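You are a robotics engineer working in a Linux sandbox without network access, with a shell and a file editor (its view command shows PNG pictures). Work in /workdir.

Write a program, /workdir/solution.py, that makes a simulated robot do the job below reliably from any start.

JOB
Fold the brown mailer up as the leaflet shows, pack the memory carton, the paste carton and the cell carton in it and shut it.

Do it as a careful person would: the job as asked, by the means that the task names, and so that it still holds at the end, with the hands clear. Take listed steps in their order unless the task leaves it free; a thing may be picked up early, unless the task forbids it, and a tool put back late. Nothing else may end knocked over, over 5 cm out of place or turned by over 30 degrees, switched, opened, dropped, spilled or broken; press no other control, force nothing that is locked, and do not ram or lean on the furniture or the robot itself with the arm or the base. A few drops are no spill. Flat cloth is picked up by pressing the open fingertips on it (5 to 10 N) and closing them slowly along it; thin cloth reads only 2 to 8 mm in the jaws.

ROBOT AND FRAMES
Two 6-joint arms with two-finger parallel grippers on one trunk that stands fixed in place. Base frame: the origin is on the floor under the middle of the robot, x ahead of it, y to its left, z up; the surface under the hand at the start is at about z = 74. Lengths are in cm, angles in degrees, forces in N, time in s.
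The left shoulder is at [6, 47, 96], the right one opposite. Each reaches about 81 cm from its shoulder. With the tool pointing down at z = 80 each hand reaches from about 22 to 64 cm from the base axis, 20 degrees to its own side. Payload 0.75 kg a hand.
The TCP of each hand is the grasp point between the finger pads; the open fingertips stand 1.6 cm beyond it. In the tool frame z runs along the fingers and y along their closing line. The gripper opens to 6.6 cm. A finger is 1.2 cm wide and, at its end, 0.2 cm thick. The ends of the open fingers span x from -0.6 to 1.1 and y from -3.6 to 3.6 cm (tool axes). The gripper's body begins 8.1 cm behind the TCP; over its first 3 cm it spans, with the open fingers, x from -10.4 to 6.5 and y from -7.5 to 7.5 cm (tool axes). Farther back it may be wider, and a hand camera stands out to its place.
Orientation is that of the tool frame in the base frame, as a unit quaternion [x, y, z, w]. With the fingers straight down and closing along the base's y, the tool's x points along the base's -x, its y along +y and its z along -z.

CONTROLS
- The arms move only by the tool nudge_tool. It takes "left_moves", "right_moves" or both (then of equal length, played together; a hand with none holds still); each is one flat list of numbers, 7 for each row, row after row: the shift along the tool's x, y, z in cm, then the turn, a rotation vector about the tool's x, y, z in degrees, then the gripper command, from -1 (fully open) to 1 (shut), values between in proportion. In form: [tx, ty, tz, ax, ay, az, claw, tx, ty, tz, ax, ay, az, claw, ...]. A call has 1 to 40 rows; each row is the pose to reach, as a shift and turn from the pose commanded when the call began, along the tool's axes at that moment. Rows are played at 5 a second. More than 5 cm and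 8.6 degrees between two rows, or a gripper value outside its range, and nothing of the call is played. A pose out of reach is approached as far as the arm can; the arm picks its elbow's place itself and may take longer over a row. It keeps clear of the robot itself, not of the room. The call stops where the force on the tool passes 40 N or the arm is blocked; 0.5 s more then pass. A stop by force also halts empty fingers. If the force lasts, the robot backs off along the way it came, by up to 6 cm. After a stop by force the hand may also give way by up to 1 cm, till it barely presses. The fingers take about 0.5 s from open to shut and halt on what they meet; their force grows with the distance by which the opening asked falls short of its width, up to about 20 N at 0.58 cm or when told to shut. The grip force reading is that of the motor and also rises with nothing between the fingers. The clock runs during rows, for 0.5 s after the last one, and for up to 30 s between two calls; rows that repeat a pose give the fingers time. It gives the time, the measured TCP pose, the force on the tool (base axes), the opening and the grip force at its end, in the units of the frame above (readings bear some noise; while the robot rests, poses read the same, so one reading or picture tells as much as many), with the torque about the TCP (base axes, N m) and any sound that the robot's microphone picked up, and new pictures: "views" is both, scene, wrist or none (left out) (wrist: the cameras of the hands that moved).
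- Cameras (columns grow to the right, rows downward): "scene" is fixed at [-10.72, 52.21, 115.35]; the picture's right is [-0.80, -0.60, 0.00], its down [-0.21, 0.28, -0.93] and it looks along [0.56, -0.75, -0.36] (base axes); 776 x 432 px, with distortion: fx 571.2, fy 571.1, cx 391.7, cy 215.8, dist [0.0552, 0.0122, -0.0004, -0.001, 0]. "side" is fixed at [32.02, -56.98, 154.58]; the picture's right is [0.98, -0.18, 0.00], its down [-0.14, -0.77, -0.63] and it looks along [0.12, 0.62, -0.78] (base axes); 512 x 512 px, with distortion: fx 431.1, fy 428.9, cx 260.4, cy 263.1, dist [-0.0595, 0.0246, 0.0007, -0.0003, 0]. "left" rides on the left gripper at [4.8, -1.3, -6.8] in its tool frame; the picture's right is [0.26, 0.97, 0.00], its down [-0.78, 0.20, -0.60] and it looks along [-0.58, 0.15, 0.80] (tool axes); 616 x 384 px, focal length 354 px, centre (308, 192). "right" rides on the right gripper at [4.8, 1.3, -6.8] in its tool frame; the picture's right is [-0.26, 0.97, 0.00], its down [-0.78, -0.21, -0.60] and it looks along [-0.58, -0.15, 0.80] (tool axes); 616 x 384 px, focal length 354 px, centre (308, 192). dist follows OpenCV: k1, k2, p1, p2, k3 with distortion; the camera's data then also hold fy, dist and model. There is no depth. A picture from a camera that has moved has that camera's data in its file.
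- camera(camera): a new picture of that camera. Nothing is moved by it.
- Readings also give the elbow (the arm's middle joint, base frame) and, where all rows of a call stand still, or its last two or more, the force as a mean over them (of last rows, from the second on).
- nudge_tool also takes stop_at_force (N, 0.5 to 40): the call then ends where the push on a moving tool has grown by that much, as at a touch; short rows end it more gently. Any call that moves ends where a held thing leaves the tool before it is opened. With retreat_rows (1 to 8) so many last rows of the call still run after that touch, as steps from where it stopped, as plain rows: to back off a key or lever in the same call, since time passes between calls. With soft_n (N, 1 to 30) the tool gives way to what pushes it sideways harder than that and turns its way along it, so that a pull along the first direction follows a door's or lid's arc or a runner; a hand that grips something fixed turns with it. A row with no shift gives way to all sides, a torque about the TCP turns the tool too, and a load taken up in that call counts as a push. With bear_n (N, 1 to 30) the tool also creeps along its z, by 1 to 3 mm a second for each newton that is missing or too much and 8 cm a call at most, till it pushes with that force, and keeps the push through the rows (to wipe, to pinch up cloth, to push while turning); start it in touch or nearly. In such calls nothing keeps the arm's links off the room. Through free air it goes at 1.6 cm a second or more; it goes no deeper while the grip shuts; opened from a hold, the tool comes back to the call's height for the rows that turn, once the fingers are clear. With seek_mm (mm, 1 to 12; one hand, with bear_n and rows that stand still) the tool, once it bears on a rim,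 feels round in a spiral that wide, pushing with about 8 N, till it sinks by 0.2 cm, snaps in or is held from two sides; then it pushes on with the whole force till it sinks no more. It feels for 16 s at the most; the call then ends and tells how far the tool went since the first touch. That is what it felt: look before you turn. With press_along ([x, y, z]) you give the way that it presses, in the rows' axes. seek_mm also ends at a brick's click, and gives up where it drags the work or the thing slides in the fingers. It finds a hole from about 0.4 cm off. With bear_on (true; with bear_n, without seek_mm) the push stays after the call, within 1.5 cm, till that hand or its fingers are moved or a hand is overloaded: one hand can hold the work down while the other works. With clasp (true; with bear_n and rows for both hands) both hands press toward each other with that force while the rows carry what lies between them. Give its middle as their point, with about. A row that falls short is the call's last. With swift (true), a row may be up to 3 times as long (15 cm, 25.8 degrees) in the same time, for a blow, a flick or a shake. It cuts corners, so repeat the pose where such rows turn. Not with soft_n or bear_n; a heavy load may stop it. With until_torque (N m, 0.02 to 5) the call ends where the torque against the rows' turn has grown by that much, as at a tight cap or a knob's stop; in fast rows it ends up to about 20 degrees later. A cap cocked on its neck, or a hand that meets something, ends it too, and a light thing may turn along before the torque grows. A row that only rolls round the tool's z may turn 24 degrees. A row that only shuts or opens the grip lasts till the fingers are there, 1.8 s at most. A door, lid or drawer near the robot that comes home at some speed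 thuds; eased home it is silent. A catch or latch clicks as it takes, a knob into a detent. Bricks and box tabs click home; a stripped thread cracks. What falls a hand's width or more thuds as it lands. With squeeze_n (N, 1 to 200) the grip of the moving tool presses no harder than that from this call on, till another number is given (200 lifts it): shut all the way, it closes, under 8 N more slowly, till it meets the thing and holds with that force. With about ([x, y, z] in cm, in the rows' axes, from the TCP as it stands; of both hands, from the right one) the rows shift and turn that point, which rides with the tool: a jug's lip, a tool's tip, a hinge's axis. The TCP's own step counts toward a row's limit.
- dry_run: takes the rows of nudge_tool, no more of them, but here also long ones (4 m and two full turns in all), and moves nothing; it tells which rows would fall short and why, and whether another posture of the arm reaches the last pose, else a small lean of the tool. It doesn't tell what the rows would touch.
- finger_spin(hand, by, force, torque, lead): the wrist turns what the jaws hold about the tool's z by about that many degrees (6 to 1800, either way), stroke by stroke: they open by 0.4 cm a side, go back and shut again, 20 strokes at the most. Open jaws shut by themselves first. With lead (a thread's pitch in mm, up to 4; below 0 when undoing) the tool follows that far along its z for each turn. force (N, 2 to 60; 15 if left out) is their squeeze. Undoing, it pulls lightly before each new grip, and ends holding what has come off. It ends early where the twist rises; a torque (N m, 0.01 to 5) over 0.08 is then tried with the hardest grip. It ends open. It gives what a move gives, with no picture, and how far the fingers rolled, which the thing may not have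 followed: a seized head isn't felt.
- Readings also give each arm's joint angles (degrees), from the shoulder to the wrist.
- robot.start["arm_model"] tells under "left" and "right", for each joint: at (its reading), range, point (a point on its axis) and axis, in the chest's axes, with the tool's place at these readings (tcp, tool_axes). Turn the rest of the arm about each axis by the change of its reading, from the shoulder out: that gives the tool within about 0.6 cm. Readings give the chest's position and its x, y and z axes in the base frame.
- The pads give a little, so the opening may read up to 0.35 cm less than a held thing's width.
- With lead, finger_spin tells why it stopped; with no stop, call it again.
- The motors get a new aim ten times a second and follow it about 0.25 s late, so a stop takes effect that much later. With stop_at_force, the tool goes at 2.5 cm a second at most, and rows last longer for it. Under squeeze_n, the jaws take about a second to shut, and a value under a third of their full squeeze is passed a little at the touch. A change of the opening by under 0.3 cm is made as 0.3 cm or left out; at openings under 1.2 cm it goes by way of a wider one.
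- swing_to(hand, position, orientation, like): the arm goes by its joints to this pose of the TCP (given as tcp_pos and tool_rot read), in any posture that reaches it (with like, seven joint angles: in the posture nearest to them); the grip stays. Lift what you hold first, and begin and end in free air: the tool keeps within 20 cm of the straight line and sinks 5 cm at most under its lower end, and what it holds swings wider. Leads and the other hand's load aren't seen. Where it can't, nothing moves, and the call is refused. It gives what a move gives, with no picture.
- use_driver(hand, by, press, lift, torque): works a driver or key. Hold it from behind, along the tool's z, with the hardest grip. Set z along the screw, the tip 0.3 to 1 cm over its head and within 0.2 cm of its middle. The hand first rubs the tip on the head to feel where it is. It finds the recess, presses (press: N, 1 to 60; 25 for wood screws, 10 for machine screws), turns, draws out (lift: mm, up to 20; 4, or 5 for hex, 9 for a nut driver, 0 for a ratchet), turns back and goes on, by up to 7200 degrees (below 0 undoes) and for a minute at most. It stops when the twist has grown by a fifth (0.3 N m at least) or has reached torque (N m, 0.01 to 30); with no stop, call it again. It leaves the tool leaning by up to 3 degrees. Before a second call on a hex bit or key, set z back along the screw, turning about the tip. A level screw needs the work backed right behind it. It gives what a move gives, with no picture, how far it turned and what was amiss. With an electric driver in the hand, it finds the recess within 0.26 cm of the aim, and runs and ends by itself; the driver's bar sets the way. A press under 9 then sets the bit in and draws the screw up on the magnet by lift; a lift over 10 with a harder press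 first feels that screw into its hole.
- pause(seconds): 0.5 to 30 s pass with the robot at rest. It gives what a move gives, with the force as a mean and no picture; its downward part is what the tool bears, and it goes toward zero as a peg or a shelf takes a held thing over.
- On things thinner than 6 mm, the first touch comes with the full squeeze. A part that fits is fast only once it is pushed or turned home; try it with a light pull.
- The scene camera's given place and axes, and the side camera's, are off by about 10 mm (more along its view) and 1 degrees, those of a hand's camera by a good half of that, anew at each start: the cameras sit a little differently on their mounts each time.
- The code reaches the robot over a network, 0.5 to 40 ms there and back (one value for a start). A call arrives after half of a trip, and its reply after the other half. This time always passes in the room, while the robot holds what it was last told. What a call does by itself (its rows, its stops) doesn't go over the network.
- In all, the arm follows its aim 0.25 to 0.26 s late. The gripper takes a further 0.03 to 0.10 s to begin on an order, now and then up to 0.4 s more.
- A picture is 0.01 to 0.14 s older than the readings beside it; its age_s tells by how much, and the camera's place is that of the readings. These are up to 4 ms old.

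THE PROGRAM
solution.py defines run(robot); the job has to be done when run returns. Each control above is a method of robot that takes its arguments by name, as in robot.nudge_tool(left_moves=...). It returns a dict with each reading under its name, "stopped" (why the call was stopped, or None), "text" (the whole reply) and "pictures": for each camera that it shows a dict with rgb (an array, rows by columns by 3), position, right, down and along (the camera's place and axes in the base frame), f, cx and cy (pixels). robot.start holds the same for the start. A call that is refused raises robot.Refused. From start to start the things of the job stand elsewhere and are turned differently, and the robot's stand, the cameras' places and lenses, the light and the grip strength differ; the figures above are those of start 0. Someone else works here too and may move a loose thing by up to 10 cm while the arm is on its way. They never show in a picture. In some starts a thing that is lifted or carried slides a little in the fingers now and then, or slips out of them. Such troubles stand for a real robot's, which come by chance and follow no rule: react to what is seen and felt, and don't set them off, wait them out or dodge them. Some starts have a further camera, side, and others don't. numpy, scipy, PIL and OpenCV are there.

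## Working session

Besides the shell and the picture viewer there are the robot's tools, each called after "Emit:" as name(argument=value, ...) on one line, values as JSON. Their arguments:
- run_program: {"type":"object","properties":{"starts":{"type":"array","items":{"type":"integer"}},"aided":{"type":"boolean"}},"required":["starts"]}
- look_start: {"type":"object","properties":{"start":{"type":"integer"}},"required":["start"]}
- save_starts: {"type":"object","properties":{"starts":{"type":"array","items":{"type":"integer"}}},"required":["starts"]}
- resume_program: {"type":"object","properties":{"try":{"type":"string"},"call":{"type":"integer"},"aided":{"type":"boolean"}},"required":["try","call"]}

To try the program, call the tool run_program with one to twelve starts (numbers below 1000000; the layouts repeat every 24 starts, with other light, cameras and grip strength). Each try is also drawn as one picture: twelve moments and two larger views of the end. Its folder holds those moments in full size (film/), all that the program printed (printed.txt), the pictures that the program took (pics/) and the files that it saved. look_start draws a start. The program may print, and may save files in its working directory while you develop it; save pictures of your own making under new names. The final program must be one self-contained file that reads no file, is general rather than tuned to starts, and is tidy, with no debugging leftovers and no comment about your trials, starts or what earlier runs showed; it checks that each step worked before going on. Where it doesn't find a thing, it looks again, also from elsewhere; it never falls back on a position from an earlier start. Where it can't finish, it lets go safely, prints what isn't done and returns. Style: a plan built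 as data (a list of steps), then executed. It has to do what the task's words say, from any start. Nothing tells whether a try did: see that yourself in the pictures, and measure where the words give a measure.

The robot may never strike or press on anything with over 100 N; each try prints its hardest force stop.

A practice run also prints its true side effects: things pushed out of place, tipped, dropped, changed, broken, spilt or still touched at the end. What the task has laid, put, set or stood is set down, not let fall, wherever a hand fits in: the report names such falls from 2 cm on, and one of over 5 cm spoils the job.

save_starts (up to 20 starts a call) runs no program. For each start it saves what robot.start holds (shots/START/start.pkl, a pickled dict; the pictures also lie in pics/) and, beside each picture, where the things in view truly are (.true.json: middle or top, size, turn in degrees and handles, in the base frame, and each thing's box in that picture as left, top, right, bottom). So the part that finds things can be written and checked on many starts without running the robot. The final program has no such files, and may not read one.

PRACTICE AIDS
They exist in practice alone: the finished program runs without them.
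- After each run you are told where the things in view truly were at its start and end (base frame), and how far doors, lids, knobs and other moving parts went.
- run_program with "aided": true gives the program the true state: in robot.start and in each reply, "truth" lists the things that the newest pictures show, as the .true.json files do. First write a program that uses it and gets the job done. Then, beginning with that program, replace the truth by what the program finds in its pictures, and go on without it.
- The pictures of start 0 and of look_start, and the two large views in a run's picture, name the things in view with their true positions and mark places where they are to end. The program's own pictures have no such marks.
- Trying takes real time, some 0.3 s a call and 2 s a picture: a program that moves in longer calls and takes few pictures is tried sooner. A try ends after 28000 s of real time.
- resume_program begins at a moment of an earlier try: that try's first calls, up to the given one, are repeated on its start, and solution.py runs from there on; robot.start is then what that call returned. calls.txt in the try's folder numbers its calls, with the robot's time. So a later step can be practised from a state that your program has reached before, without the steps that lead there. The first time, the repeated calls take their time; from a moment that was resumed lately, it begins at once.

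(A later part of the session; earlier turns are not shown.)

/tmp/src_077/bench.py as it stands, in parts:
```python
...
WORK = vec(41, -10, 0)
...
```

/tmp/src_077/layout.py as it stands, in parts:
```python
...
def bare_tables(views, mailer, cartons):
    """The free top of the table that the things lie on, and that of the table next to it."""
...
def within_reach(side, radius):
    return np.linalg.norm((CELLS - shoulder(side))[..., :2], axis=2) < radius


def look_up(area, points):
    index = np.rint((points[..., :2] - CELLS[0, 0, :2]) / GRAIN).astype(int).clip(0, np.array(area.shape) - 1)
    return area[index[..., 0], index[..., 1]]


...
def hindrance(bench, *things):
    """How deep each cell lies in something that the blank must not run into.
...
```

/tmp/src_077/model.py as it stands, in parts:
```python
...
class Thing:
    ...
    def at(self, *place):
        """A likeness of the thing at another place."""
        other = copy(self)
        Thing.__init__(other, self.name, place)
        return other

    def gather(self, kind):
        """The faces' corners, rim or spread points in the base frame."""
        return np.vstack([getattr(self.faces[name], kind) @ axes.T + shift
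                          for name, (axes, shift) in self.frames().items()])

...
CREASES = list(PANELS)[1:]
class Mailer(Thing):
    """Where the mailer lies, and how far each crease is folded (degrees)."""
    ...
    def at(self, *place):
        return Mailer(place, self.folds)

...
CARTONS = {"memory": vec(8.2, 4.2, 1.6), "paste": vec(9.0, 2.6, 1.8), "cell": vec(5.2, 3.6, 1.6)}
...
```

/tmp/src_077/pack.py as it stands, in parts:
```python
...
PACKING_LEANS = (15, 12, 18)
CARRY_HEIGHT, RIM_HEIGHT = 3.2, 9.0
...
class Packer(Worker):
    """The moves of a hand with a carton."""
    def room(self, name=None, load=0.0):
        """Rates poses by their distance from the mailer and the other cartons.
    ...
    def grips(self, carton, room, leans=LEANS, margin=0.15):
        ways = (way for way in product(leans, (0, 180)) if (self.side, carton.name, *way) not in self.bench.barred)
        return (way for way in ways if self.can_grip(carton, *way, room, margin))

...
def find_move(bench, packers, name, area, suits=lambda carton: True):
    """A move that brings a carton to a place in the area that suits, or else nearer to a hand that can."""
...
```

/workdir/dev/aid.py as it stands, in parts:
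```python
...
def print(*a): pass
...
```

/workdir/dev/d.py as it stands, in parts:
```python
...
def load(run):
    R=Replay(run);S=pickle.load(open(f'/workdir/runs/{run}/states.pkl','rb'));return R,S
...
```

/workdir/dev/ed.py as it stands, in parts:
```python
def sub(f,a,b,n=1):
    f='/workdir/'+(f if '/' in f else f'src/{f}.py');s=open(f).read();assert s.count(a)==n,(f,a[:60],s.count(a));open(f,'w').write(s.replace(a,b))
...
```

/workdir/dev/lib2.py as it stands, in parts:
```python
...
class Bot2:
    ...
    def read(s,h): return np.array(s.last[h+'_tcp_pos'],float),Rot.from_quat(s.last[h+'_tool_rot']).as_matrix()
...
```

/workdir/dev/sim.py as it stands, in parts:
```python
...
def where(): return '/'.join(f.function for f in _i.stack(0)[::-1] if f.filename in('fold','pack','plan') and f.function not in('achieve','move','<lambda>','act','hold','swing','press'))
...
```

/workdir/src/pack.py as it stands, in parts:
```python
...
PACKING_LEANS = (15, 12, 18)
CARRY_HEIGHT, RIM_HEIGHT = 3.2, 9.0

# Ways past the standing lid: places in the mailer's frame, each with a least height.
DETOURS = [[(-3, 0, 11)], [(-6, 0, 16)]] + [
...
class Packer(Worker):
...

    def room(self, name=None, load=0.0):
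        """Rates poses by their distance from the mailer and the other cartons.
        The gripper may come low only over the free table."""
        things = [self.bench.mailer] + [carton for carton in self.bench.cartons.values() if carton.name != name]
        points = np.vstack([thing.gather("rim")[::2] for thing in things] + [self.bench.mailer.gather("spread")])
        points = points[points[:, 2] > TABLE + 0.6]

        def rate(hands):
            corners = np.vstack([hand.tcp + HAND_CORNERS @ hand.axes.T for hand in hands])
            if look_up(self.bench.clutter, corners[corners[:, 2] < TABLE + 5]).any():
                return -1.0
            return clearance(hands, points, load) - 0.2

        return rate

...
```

View /tmp/m.png

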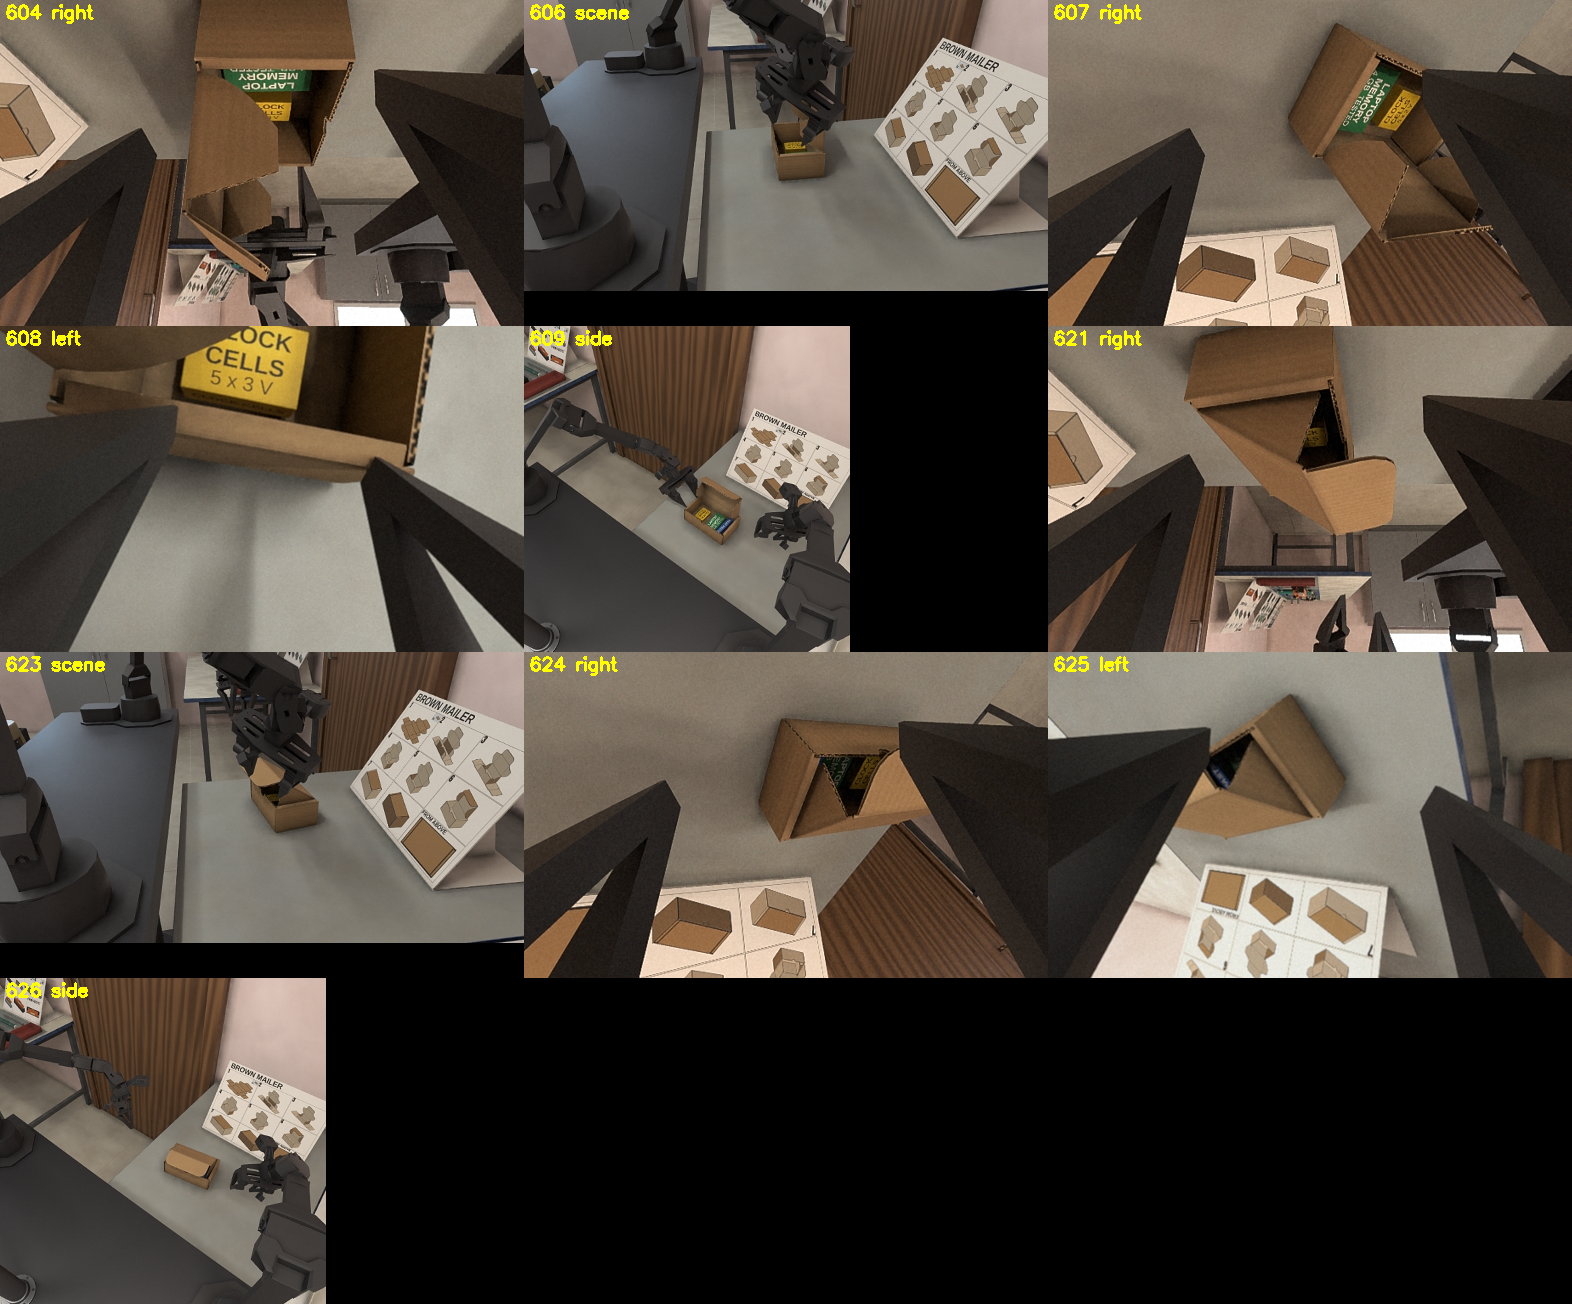

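```bash
cd /workdir && cat dev/ed.py && grep -n "truth" src/*.py && sed -n '/^class Arm/,/^class Body/p' src/core.py
```

```text
def sub(f,a,b,n=1):
    f='/workdir/'+(f if '/' in f else f'src/{f}.py');s=open(f).read();assert s.count(a)==n,(f,a[:60],s.count(a));open(f,'w').write(s.replace(a,b))
def cut(f,a,z,b):
    "replace from a up to (not including) z"
    f='/workdir/'+(f if '/' in f else f'src/{f}.py');s=open(f).read();assert s.count(a)==1,(f,a[:60],s.count(a));i=s.index(a);j=s.index(z,i+1) if z else len(s);open(f,'w').write(s[:i]+b+s[j:])
src/core.py:220:    """One arm: how its readings differ from the truth, and what it was last told."""
class Arm:
    """One arm: how its readings differ from the truth, and what it was last told."""

    def __init__(self, side, reading):
        self.side = side
        self.offset = np.zeros(6)
        self.shift = np.zeros(3)
        self.drift = np.zeros(6)
        self.take(reading)
        self.restart()
        (tcp, tool), (eye, axes) = self.read, camera_pose(reading["pictures"][side])
        self.lens = tool.T @ (eye - tcp), tool.T @ axes

    def take(self, reading):
        self.read = (vec(*reading[self.side + "_tcp_pos"]),
                     Rotation.from_quat(reading[self.side + "_tool_rot"]).as_matrix())
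        self.width = reading[self.side + "_grip_width"]
        self.force = vec(*reading[self.side + "_wrist_force"])

    def restart(self, shut=False):
        """After a stop the robot keeps the pose that it measures, so its command lies above that by about the sag."""
        q = inverse(self.side, *self.read)
        self.goal, self.anchored = replace(self.now(), shut=shut), False
        self.command = forward(self.side, q - 0.8 * self.sag(q, self.goal))

    def true_pose(self, read):
        tcp, axes = forward(self.side, inverse(self.side, *read) + self.offset)
        return tcp + self.shift, axes

    def now(self, finger=0):
        tcp, axes = self.true_pose(self.read)
        hand = Hand(tcp, axes, self.width, finger)
        return hand.moved(hand.lever)

    def joints(self, hand):
        """True joint angles for a pose, or None where the arm can't take it."""
        q = inverse(self.side, hand.tcp - self.shift, hand.axes)
        if (q - self.offset < JOINT_LOW).any() or (q - self.offset > JOINT_HIGH).any():
            return None
        return q

    def ease(self, hands):
        """How well the arm can follow these poses: below 0 not at all, 1 with room to spare."""
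        worst, last = 1.0, None
        for hand in hands:
            tcp = hand.tcp
            q = inverse(self.side, tcp - self.shift, hand.axes) - self.offset
            if q[2] < JOINT_LOW[2]:
                return -9.0
            gap = (tcp + HAND_BALLS[:, :3] @ hand.axes.T)[:, ::2] - BASE_EDGE
            base = np.linalg.norm(np.maximum(gap, 0), axis=1) + np.minimum(gap.max(1), 0)
            table = tcp[2] + (HAND_CORNERS @ hand.axes[2]).min() - TABLE
            worst = min(worst, *(np.minimum(q - JOINT_LOW, JOINT_HIGH - q) / JOINT_ROOM),
                        ((base - HAND_BALLS[:, 3]).min() - 0.5) / 2, (table - 0.5) / 1.5)
            if last is not None and np.abs(q - last).max() > 150:
                return -9.0
            last = q
        return worst

    def flight(self, start, goal, count=None):
        """Poses from start to goal by way of the joints, never below the tip's straight line."""
        start, last = start.by_finger(goal.finger), self.joints(goal)
        first = inverse(self.side, start.tcp - self.shift, start.axes)
        if last is None:
            raise Failed(f"the {self.side} arm can't reach {goal.tip.round(1)}")
        count = count or 1 + int(max(np.abs(last - first).max() / 7, np.linalg.norm(goal.tip - start.tip) / 4))
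        poses = []
        for part in np.arange(1, count + 1) / count:
            tcp, axes = forward(self.side, first + (last - first) * part)
            hand = replace(goal, tip=tcp + self.shift, axes=axes)
            hand = hand.moved(hand.lever)
            poses.append(hand.raised(max(start.toward(goal, part).tip[2] - hand.tip[2], 0)))
        return poses

    def torques(self, q, point, force):
        axes, points = forward(self.side, q, jacobian=True)
        return (np.cross(point - points, force) * axes).sum(1) / 100

    def give(self, q, hand):
        """How far the soft joints must be led on to exert the hand's push."""
        return np.degrees(self.torques(q, hand.tip, hand.push) / JOINT_STIFFNESS)

    def sag(self, q, hand):
        """How far the joints give under the arm's weight."""
        return JOINT_SAG * self.torques(q, hand.tcp - 13 * hand.axes[:, 2], vec(0, 0, -1))

    def lag(self, q, hand):
        """How far the joints stay behind their aim: they sag, and they rub
        against their drift, the shoulder by its load."""
        sag = self.sag(q, hand)
        return self.drift * (JOINT_DRAG + sag * (0, 0.71, 0, 0, 0, 0)) - sag

    def commands(self, hands):
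        """Poses to ask for so that the arm truly passes through these."""
        last = inverse(self.side, self.goal.tcp - self.shift, self.goal.axes)
        last = last + self.give(last, self.goal)
        poses = []
        for hand in hands:
            q = self.joints(hand)
            if q is None:
                raise Failed(f"the {self.side} arm can't reach {hand.tip.round(1)}")
            q = q + self.give(q, hand)
            self.drift = np.clip(self.drift + wrap(q - last) / 0.1, -1, 1)
            poses.append(forward(self.side, q - self.offset + self.lag(q, hand)))
            last = q
        return poses


class Body:
```

```bash
cd /workdir && sed -n '/^class Body/,$p' src/core.py; nproc
```

```text
class Body:
    """Both arms, moved by true fingertip poses in the base frame."""

    def __init__(self, robot):
        self.robot = robot
        self.reply = robot.start
        self.arms = {side: Arm(side, robot.start) for side in SIDES}
        self.clicks = 0
        self.carrying = False

    def __getitem__(self, side):
        return self.arms[side]

    def note(self, reply):
        self.reply = reply
        for arm in self.arms.values():
            arm.take(reply)
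        self.clicks += "click" in reply["text"]

    def wait(self, seconds):
        self.note(self.robot.pause(seconds=seconds))

    def choose(self, side, poses, *choices, room=lambda hands: 1):
        """The first values among the choices with which `poses` comes easily to the arm.
        `room` rates the poses' distance from other things as Arm.ease does the joints'."""
        best = (-np.inf, None)
        for ranks in product(*(range(len(values)) for values in choices)):
            values, handicap = [options[rank] for options, rank in zip(choices, ranks)], 0.04 * sum(ranks)
            if 1 - handicap > best[0]:
                ease = self[side].ease(hands := poses(*values))
                if ease > 0 and (ease := min(ease, room(hands))) > 0 and ease - handicap > best[0]:
                    best = (ease - handicap, values)
        if best[1] is None:
            raise Unreachable(f"the {side} arm can't reach {hands[-1].tip.round(1)}")
        return best[1]

    def move(self, step=3.0, turn=7.0, dwell=0, squeeze=None, **ways):
        """Leads each hand named through its list of poses, in step with the other."""
        ways = {side: way if isinstance(way, list) else [way] for side, way in ways.items()}
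        rows = {side: [self[side].goal] for side in ways}
        for k in range(max(map(len, ways.values()))):
            legs = {side: (rows[side][-1], way[min(k, len(way) - 1)]) for side, way in ways.items()}
            count = max(max(np.linalg.norm(b.tip - a.by_finger(b.finger).tip) / step,
                            np.linalg.norm(turn_between(a.axes, b.axes)) / turn,
                            np.linalg.norm(b.push - a.push) / 5, 1) for a, b in legs.values())
            count = int(np.ceil(count - 1e-6))
            for side, (a, b) in legs.items():
                rows[side] += [a.toward(b, (i + 1) / count) for i in range(count)]
        self.play({side: way[1:] + way[-1:] * dwell for side, way in rows.items()}, squeeze)

    def play(self, rows, squeeze=None):
        """Sends rows of hand poses. Where card merely slides in the fingers the
        robot stops and drops both hands' aims; they are then taken up again."""
        poses = {side: self[side].commands(way) for side, way in rows.items()}
        todo = [{side: (*poses[side][k], way[k]) for side, way in rows.items()}
                for k in range(len(next(iter(rows.values()))))]
        options, slides = {"squeeze_n": squeeze} if squeeze else {}, 0
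        while todo:
            todo = self.split(todo)
            aims = {side: (*arm.command, arm.goal) for side, arm in self.arms.items()}
            try:
                self.send(todo[:40], options)
                todo = todo[40:]
            except Stopped as stop:
                row, slides = re.search(r"row (\d+).*left the tool", str(stop)), slides + 1
                if row is None or slides > 3 or self.carrying:
                    raise
                todo = [{**aims, **step} for step in todo[max(int(row[1]) - 1, 0):]]

    def split(self, todo):
        """The same way in rows that are short enough for the robot."""
        last, plan = {side: arm.command for side, arm in self.arms.items()}, []
        for step in todo:
            legs = {side: (tcp - last[side][0], turn_between(last[side][1], axes))
                    for side, (tcp, axes, _) in step.items()}
            count = 1 + int(max(max(np.linalg.norm(shift) / 4.9, np.linalg.norm(turn) / 8.5)
                                for shift, turn in legs.values()))
            plan += [{side: (last[side][0] + shift * part, last[side][1] @ rot(turn * part), step[side][2])
                      for side, (shift, turn) in legs.items()} for part in np.arange(1, count + 1) / count]
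            last = step
        return plan

    def send(self, plan, options):
        call = dict(options)
        for side in plan[0]:
            origin, frame = self[side].command
            call[side + "_moves"] = [
                float(value) for tcp, axes, hand in (row[side] for row in plan)
                for value in (*frame.T @ (tcp - origin), *turn_between(frame, axes), hand.claw)]
        try:
            self.note(self.robot.nudge_tool(**call))
        except self.robot.Refused as refusal:
            raise Failed(str(refusal)) from refusal
        for side, (tcp, axes, hand) in plan[-1].items():
            self[side].command, self[side].goal = (tcp, axes), hand
        stopped, shortfalls = self.reply["stopped"], re.findall(r"short by (\d+\.?\d*) cm", self.reply["text"])
        if stopped or max(map(float, shortfalls), default=0) > 1.5:
            for side in SIDES if stopped else plan[0]:
                self[side].restart(self[side].goal.shut or any(row[side][2].shut for row in plan if side in row))
                if not stopped:
                    self.anchor(side)
            raise Stopped(str(stopped or "a pose was out of reach"))
        for side in plan[0]:
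            self[side].anchored &= not shortfalls

    def anchor(self, side):
        """Rows count from the robot's own command; this makes it exactly the one that is reckoned with here."""
        arm, (tcp, axes) = self[side], self[side].command
        with suppress(self.robot.Refused):
            self.note(self.robot.swing_to(hand=side, position=tcp.tolist(), like=self.reply[side + "_joint angles"],
                                          orientation=Rotation.from_matrix(axes).as_quat().tolist()))
            arm.anchored = not self.reply["stopped"]

    def swing(self, dwell=0, **goals):
        """Takes each hand named through free air to its goal."""
        for side in goals:
            if not self[side].anchored:
                self.anchor(side)
        count = max(len(self[side].flight(self[side].goal, goal)) for side, goal in goals.items())
        rows = {side: self[side].flight(self[side].goal, goal, count) for side, goal in goals.items()}
        self.play({side: way + way[-1:] * dwell for side, way in rows.items()})


class Frame:
    """Axes in which poses are written. Mirrored axes turn the left hand's poses into the right hand's."""

    def __init__(self, origin, axes):
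        self.origin, self.axes = origin, axes
        self.sign = int(np.sign(np.linalg.det(axes)))

    def __call__(self, tip, axes, width=0.0, finger=0, push=(0, 0, 0), shut=False):
        return Hand(self.origin + self.axes @ tip, self.axes @ axes * (1, self.sign, 1),
                    width, finger * self.sign, self.axes @ push, shut)
2
```

```bash
cd /workdir && cat > /tmp/e1.py <<'EOF'
exec(open('/workdir/dev/ed.py').read())
sub('core','how its readings differ from the truth, and','how its readings differ from its real pose, and')
sub('pack','''CARRY_HEIGHT, RIM_HEIGHT = 3.2, 9.0
''','''CARRY_HEIGHT, RIM_HEIGHT = 3.2, 9.0
OPEN_BOX = Mailer(WORK, {crease: 90.0 for crease in CREASES if "wall" in crease or "ear" in crease})
''')
sub('pack','''    def room(self, name=None, load=0.0):
        """Rates poses by their distance from the mailer and the other cartons.
        The gripper may come low only over the free table."""
        things = [self.bench.mailer] + [carton for carton in self.bench.cartons.values() if carton.name != name]
        points = np.vstack([thing.gather("rim")[::2] for thing in things] + [self.bench.mailer.gather("spread")])
''','''    def room(self, name=None, load=0.0, mailer=None):
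        """Rates poses by their distance from the mailer and the other cartons.
        The gripper may come low only over the free table."""
        mailer = mailer or self.bench.mailer
        things = [mailer] + [carton for carton in self.bench.cartons.values() if carton.name != name]
        points = np.vstack([thing.gather("rim")[::2] for thing in things] + [mailer.gather("spread")])
''')
EOF
python3 /tmp/e1.py && cat dev/v.py && cat > /tmp/gm.py <<'EOF'
exec(open('/workdir/dev/v.py').read())
D={f'r{k}':v for k,v in pickle.load(open('/tmp/SV.pkl','rb')).items()}
print(list(D))
B,V=D[sys.argv[1]]
for v in V:
    if not hasattr(v,'cover'): v.cover=np.where(v.masked,0,np.inf)
B.lost=set();B.barred=set();B.laid=set();B.table,B.tables=bare_tables(V,B.mailer,B.cartons.values());B.blanks=B.blanks[:1] or [B.mailer.at(*B.mailer.place[:3])];B.clutter=hindrance(B)>0
P=[Packer(B,s) for s in('right','left')];name=sys.argv[2];c=B.cartons[name]
for n in CARTONS:
    if n!=name: B.cartons[n].place[:2]=(200,0)
ys=np.arange(18,-40,-3)
for sh in ((0,0),(0,-8),(0,5),(-5,0)):
  box=OPEN_BOX.at(WORK[0]+sh[0],WORK[1]+sh[1],0);room=P[0].room(name,mailer=box);print('shift',sh);print('    '+' '.join(f'{y:4d}' for y in ys))
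  for x in np.arange(70,22,-3):
    o=f'{x:3d} '
    for y in ys:
        s=''
        for t in (0,45,90,135):
            m=c.at(x,y,t)
            if not look_up(B.tables,m.gather('corners')).all(): s+=' '
            elif (np.abs((m.gather('rim')-box.origin)[:,:2])<(5.4,9)).all(1).any(): s+='#'
            elif any(P[0].grips(m,room,margin=.4)): s+='r'
            elif any(P[1].grips(m,room,margin=.4)): s+='l'
            else: s+='.'
        o+=s+' '
    print(o)
EOF
OMP_NUM_THREADS=1 python3 /tmp/gm.py r107 cell
```

```text
# offline vision harness
import pickle,json,glob,sys,time,os
for f in('core','model','sight','bench','layout','fold','pack','plan'):
    if os.path.exists(f'/workdir/src/{f}.py'): exec(compile(open(f'/workdir/src/{f}.py').read(),f,'exec'))
np.set_printoptions(precision=2,suppress=True,linewidth=200)
class Rb:
    def __init__(s,d): s.start=d
def shot(s):
    d=pickle.load(open(f'/workdir/shots/{s}/start.pkl','rb'));T={}
    for f in glob.glob(f'/workdir/shots/{s}/pics/*.true.json'):
        for t in json.load(open(f))['things']: T[t['name']]=t
    return d,T
class Replay:
    "gives back the recorded replies in order"
    class Refused(Exception): pass
    def __init__(s,run): s.log=pickle.load(open(glob.glob(f'/workdir/runs/{run}/rec.pkl')[0],'rb'));s.i=0;s.start=s.get(0)
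    def get(s,i):
        n,name,k,e,s.T=s.log[i];return dict(e,pictures={c:dict(p,rgb=cv2.imdecode(p['rgb'],1)) for c,p in e['pictures'].items()})
    def __getattr__(s,name):
        if name.startswith('__'): raise AttributeError(name)
        def call(**k):
            s.i+=1;assert s.log[s.i][1]==name,(s.i,name,s.log[s.i][1]);return s.get(s.i)
        return call
def true_place(T,n='brown mailer'): t=T[n];return vec(*t['centre'][:2],t['yaw']+90*(n=='brown mailer'))
def overlay(*S,scale=1):
    v=S[0].view;im=v.picture['rgb'][:,:,::-1].copy();k=np.isnan(S[0].light);im[k]=im[k]*.7+(40,0,40)
    im=cv2.resize(im,None,fx=scale,fy=scale,interpolation=cv2.INTER_CUBIC if scale>1 else cv2.INTER_AREA)
    for s in S:
        vt=s.votes()
        for p,k,o,st in zip(s.pixels,vt,s.outer,s.strength):
            if np.abs(p).max()<3000: cv2.circle(im,tuple(((p+.5)*scale).astype(int)),1 if scale<=1 else 2,(255,0,0) if np.isnan(st) else ((0,255,0) if o else (0,255,255)) if k>0 else (0,0,255),-1)
    return im
def tile(ims,n,out='/tmp/m.png'):
    H=max(i.shape[0] for i in ims);W=max(i.shape[1] for i in ims);ims=[cv2.copyMakeBorder(i,0,H-i.shape[0],0,W-i.shape[1],0) for i in ims]
    while len(ims)%n: ims.append(np.zeros_like(ims[0]))
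    cv2.imwrite(out,np.vstack([np.hstack(ims[i:i+n]) for i in range(0,len(ims),n)]))
['r0', 'r20', 'r3', 'r9', 'r22', 'r7', 'r101', 'r103', 'r106', 'r107', 'r109', 'r111', 'r116', 'r96', 'r97', 'r99']
shift (0, 0)
      18   15   12    9    6    3    0   -3   -6   -9  -12  -15  -18  -21  -24  -27  -30  -33  -36  -39
 70                     ....  . .                                                                       
 67                     .... ....  ...                                                                  
 64                     ...l .... .... .... .r.. .r.. .r.. rr.. rr.. rr.. rr.. rr.r rr.r rr.r rrrr rrrr 
 61                     ...l ...l .... .... .... .r.. rr.. rr.. rr.. rrr. rrrr rrrr rrrr rrrr rrrr rrrr 
 58                     ...l ...l .... .... .... .r.. rrr. rrr. rrrr rrrr rrrr rrrr rrrr rrrr rrrr rrrr 
 55                     ..l. .... .... .... ..r. ..r. ..r. ..rr rrrr rrrr rrrr rrrr rrrr rrrr rrrr rrrr 
 52                     ..l. ..l. .... .... .... .... .... .... ...r r..r r.rr rrrr rrrr rrrr rrrr rrrr 
 49                     ..l. .... ##.. ##.# ##.# ##.# ##.# ##.# ##.# .... ...r r.rr rrrr rrrr rrrr rrrr 
 46                     ..ll .... #### #### #### #### #### #### #### .### .... .rrr rrrr rrrr rrrr rrrr 
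 43                     l.l. .... #### #### #### #### #### #### #### .### .... rrr. rrrr rrrr rrrr rrrr 
 40                     rlll ..l. #### #### #### #### #### #### #### .### ..r. rrrr rrrr rrrr rrrr rrrr 
 37                     rlrl ..r. #### #### #### #### #### #### #### .### ..r. rrrr rrrr rrrr rrrr rrrr 
 34                     rrrl r.rr #.## #### #### #### #### #### #### ..#. rrrr rrrr rrrr rrrr rrrr rrrr 
 31                     rrrr rrrr rrlr rr.r r..r r..r r..r r..r r..r rrrr rrrr rrrr rrrr rrrr rrrr rrrr 
 28                     rrrr rrrr rrrr rrrr rrrr rrrr rrrr rrrr rrrr rrrr rrrr rrrr rrrr rrrr rrrr rrrr 
 25                                r r rr.r rr.r rr.r    r                      r   rr.r rr.r  r.r      
shift (0, -8)
      18   15   12    9    6    3    0   -3   -6   -9  -12  -15  -18  -21  -24  -27  -30  -33  -36  -39
 70                     ....  . .                                                                       
 67                     .... ....  ...                                                                  
 64                     ...l .... .... .... .r.. .r.. .r.. rr.. rr.. rr.. rr.. rr.r rr.r rr.r rrrr rrrr 
 61                     ...l ...l .... .... .... .r.. .r.. rr.. rr.. rrr. rrrr rrrr rrrr rrrr rrrr rrrr 
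 58                     l..l ...l ...l .... .... .r.. .rr. rrr. rrrr rrrr rrrr rrrr rrrr rrrr rrrr rrrr 
 55                     l.ll l..l ...l .... ..r. ..r. ..r. ..rr rrrr rrrr rrrr rrrr rrrr rrrr rrrr rrrr 
 52                     l.ll ..ll ..ll .... .... .... .... .... ...r r..r r..r r..r rr.r rrrr rrrr rrrr 
 49                     lrll l.ll ..ll ..l. .... ##.. ##.# ##.# ##.# ##.# ##.# #..# ...r r.rr rrrr rrrr 
 46                     lrll r.ll ..ll ..l. .#.. #### #### #### #### #### #### #### ...# .rrr .rrr rrrr 
 43                     lrll rlll r.ll ..ll .#.# #### #### #### #### #### #### #### .#.# .rr. rrrr rrrr 
 40                     rrrl rrrl rlrr ..lr .#.# #### #### #### #### #### #### #### .#.# .rr. rrrr rrrr 
 37                     rrrl rrrr rrrr ..rr .#r# #### #### #### #### #### #### #### .#r# .rr. rrrr rrrr 
 34                     rrrr rrrr rrrr rrrr ..rr #### #### #### #### #### #### #### .rr. rrrr rrrr rrrr 
 31                     rrrr rrrr rrrr rrrr r.rr r..r r..r r..r r..r r..r r..r rr.r rrrr rrrr rrrr rrrr 
 28                     rrrr rrrr rrrr rrrr rrrr rrrr rrrr rrrr rrrr rrrr rrrr rrrr rrrr rrrr rrrr rrrr 
 25                                r r rr.r rr.r rr.r    r                      r   rr.r rr.r  r.r      
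shift (0, 5)
      18   15   12    9    6    3    0   -3   -6   -9  -12  -15  -18  -21  -24  -27  -30  -33  -36  -39
 70                     ....  . .                                                                       
 67                     .... ....  ...                                                                  
 64                     ...l .... .... .... .r.. .r.. .r.. rr.. rr.. rr.. rr.. rr.r rr.r rr.r rrrr rrrr 
 61                     ...l ...l .... .... .... .r.. .r.. rr.. rr.. rrr. rrrr rrrr rrrr rrrr rrrr rrrr 
 58                     .... .... .... .... .... .r.. .rr. rrr. rrrr rrrr rrrr rrrr rrrr rrrr rrrr rrrr 
 55                     ..l. .... .... .... ..r. ..r. ..r. ..rr rrrr rrrr rrrr rrrr rrrr rrrr rrrr rrrr 
 52                     .... .... .... .... .... .... .... .... ..rr r.rr rrrr rrrr rrrr rrrr rrrr rrrr 
 49                     .... ##.# ##.# ##.# ##.# ##.# ##.# #..# ...r ..rr rrrr rrrr rrrr rrrr rrrr rrrr 
 46                     .### #### #### #### #### #### #### #### .... .rrr rrrr rrrr rrrr rrrr rrrr rrrr 
 43                     .### #### #### #### #### #### #### #### .... r.r. rrrr rrrr rrrr rrrr rrrr rrrr 
 40                     .### #### #### #### #### #### #### #### ..r. rrrr r.rr rrrr rrrr rrrr rrrr rrrr 
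 37                     .### #### #### #### #### #### #### #### ..r. r.rr rrrr rrrr rrrr rrrr rrrr rrrr 
 34                     ..#l #### #### #### #### #### #### ###. .rrr rrrr rrrr rrrr rrrr rrrr rrrr rrrr 
 31                     rrlr rr.r rr.. rr.r r..r r..r r..r rrrr rrrr rrrr rrrr rrrr rrrr rrrr rrrr rrrr 
 28                     rrrr rrrr rrrr rrrr rrrr rrrr rrrr rrrr rrrr rrrr rrrr rrrr rrrr rrrr rrrr rrrr 
 25                                r r rr.r rr.r rr.r    r                      r   rr.r rr.r  r.r      
shift (-5, 0)
      18   15   12    9    6    3    0   -3   -6   -9  -12  -15  -18  -21  -24  -27  -30  -33  -36  -39
 70                     ....  . .                                                                       
 67                     .... ....  ...                                                                  
 64                     ...l .... .... .... .r.. .r.. rr.. rr.. rr.. rr.. rr.. rr.r rr.r rr.r rrrr rrrr 
 61                     ...l ...l .... .r.. .r.. rr.. rr.. rr.. rr.. rrr. rrrr rrrr rrrr rrrr rrrr rrrr 
 58                     l..l ...l .r.l .r.. .r.. rr.. rrr. rrr. rrrr rrrr rrrr rrrr rrrr rrrr rrrr rrrr 
 55                     l.ll ...l .r.l .r.l .rr. rrr. rrr. rrrr rrrr rrrr rrrr rrrr rrrr rrrr rrrr rrrr 
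 52                     l.ll ..l. ..r. ..r. .rr. rrr. rrrr rrrr rrrr rrrr rrrr rrrr rrrr rrrr rrrr rrrr 
 49                     ..l. ..l. ..l. .... .... r..r rr.r rr.r rr.r rrrr rrrr rrrr rrrr rrrr rrrr rrrr 
 46                     .ll. .... .... .... .... ...r ...r ...r r..r r..r r..r rrrr rrrr rrrr rrrr rrrr 
 43                     .ll. .... ###. #### #### #### #### #### #### r.#. r..r rrrr rrrr rrrr rrrr rrrr 
 40                     .ll. .... #### #### #### #### #### #### #### .### .... ..rr rrrr rrrr rrrr rrrr 
 37                     r.l. .... #### #### #### #### #### #### #### .### .... rrr. rrrr rrrr rrrr rrrr 
 34                     rrll ..l. #### #### #### #### #### #### #### .### ..r. r.rr r.rr rrrr rrrr rrrr 
 31                     rrrr ..rr #### #### #### #### #### #### #### .### .rr. rrrr rrrr rrrr rrrr rrrr 
 28                     rrrr rlrr #.l# ##.# ##.# ##.# ##.# ##.# ##.# rrr. rrrr rrrr rrrr rrrr rrrr rrrr 
 25                                . r r... r... r...    .                      r   rr.r rr.r  r.r      
```

```bash
cd /workdir && ls runs/077_start227 runs/077_start227/film | head -30; cat runs/077_start227/printed.txt | uniq -c
```

```text
runs/077_start227:
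calls.txt
film
film.png
pics
printed.txt
solution.py

runs/077_start227/film:
00_0s.png
01_140s.png
02_226s.png
03_382s.png
04_516s.png
05_671s.png
06_798s.png
07_857s.png
08_883s.png
09_914s.png
10_935s.png
11_954s.png
     18 Trouble with 'pack the cartons': there is no way to move a carton.
      1 Not done: pack the cartons; bend the right wing in; bend the left wing in; bend the tuck; shut the lid; press the lid home
```

View /workdir/runs/077_start227/film.png

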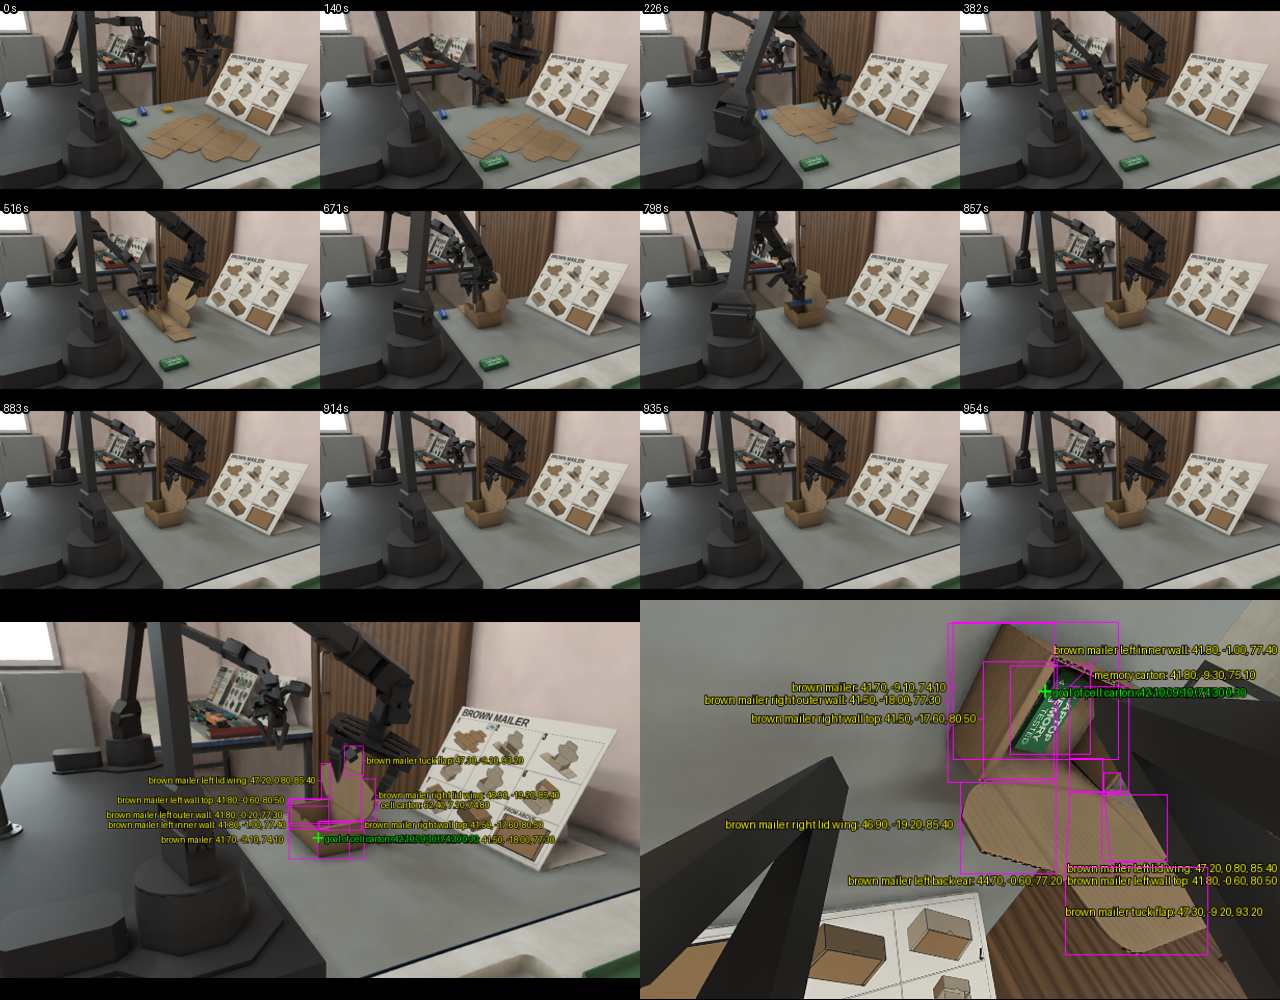

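```bash
cd /workdir && cat > /tmp/gm2.py <<'EOF'
exec(open('/workdir/dev/v.py').read())
D={f'r{k}':v for k,v in pickle.load(open('/tmp/SV.pkl','rb')).items()}
B,V=D['r107']
for v in V:
    if not hasattr(v,'cover'): v.cover=np.where(v.masked,0,np.inf)
B.lost=set();B.barred=set();B.laid=set();B.table,B.tables=bare_tables(V,B.mailer,B.cartons.values());B.blanks=B.blanks[:1] or [B.mailer.at(*B.mailer.place[:3])];B.clutter=hindrance(B)>0
print({n:c.place[:3] for n,c in B.cartons.items()},B.mailer.place[:3])
P=[Packer(B,s) for s in('right','left')]
for n in CARTONS: B.cartons[n].place[:2]=(200,0)
for name,xy in (('cell',(62.4,7.2)),('paste',(57.7,4.5))):
  c=B.cartons[name]
  for sh in ((0,0),(0,-8),(-5,-8),(-5,0),(-3,-14)):
    B.mailer=OPEN_BOX.at(WORK[0]+sh[0]+.7,WORK[1]+sh[1]+.9,0);o=[];t0=time.time()
    for t in (0,30,60,90,110,130,150):
        c.place[:3]=(*xy,t);room=P[0].room(name)
        g=[p.side[0]+str(len(list(p.grips(c,room)))) for p in P if any(p.grips(c,room))]
        m=find_move(B,P,name,within_reach('right',68),lambda moved:any(P[0].grips(moved,room,PACKING_LEANS,.5)))
        o.append(f"{t}:{''.join(g)}"+(f"/{m.func.__self__.side[0]}{m.func.__name__}{m.args[1]}{m.args[2].round().astype(int).tolist()}".replace(' ','') if m else '/-'))
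    print(name,sh,f'{time.time()-t0:.0f}s',*o,flush=True)
  c.place[:2]=(200,0)
EOF
OMP_NUM_THREADS=1 python3 /tmp/gm2.py
```

```text
{'memory': array([ 24.85,  -5.84, 119.79]), 'paste': array([35.59,  2.74, 82.5 ]), 'cell': array([ 48.02,  -0.55, 258.05])} [ 44.14 -25.02 296.72]
cell (0, 0) 16s 0:/- 30:/- 60:/- 90:/- 110:/lslide40[59,6,110] 130:l3/lcarry(35,180)[38,6,90] 150:l2/lcarry(45,180)[38,6,90]
cell (0, -8) 9s 0:/lslide30[52,6,0] 30:/- 60:/- 90:/lslide30[48,3,90] 110:/lslide30[50,3,110] 130:l3/lcarry(35,180)[44,4,210] 150:l2/lcarry(45,180)[44,3,190]
cell (-5, -8) 11s 0:/lslide30[52,6,0] 30:/- 60:/- 90:/lslide30[48,3,90] 110:/lslide30[50,3,110] 130:l3/lcarry(35,180)[41,6,210] 150:l2/lcarry(45,180)[41,6,210]
cell (-5, 0) 13s 0:/lslide30[56,6,0] 30:/- 60:/- 90:/- 110:/lslide40[59,6,110] 130:l3/lcarry(35,180)[32,6,90] 150:l2/lcarry(45,180)[32,6,90]
cell (-3, -14) 5s 0:/lslide30[52,6,0] 30:/lslide30[44,3,30] 60:/- 90:/lslide30[48,3,90] 110:/lslide30[50,3,110] 130:l3/lcarry(35,180)[48,0,190] 150:l2/lcarry(45,180)[48,0,190]
paste (0, 0) 16s 0:/- 30:/- 60:/- 90:/- 110:l4/lcarry(35,180)[38,6,190] 130:l5/lcarry(25,180)[38,6,190] 150:/-
paste (0, -8) 4s 0:l3/lcarry(35,0)[44,2,0] 30:/lslide30[42,4,30] 60:/lslide30[47,4,60] 90:/lslide30[50,4,90] 110:l4/lcarry(35,180)[44,3,190] 130:l5/lcarry(25,180)[44,3,190] 150:l4/lcarry(35,180)[44,3,190]
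paste (-5, -8) 8s 0:l3/lcarry(35,0)[40,4,0] 30:/lslide30[46,4,30] 60:/lslide30[47,4,60] 90:/lslide30[50,4,90] 110:l4/lcarry(35,180)[40,3,170] 130:l5/lcarry(25,180)[40,3,170] 150:l4/lcarry(35,180)[40,4,190]
paste (-5, 0) 16s 0:/lslide30[52,8,0] 30:/- 60:/- 90:/- 110:l4/lcarry(-30,0)[34,6,170] 130:l5/lcarry(-30,0)[34,6,170] 150:l4/lcarry(-30,0)[34,6,170]
paste (-3, -14) 4s 0:l3/lcarry(35,0)[47,0,0] 30:/lslide30[46,4,30] 60:/lslide30[47,4,60] 90:/lslide30[50,4,90] 110:l4/lcarry(35,180)[48,0,190] 130:l5/lcarry(25,180)[48,-2,90] 150:l4/lcarry(35,180)[48,0,190]
```

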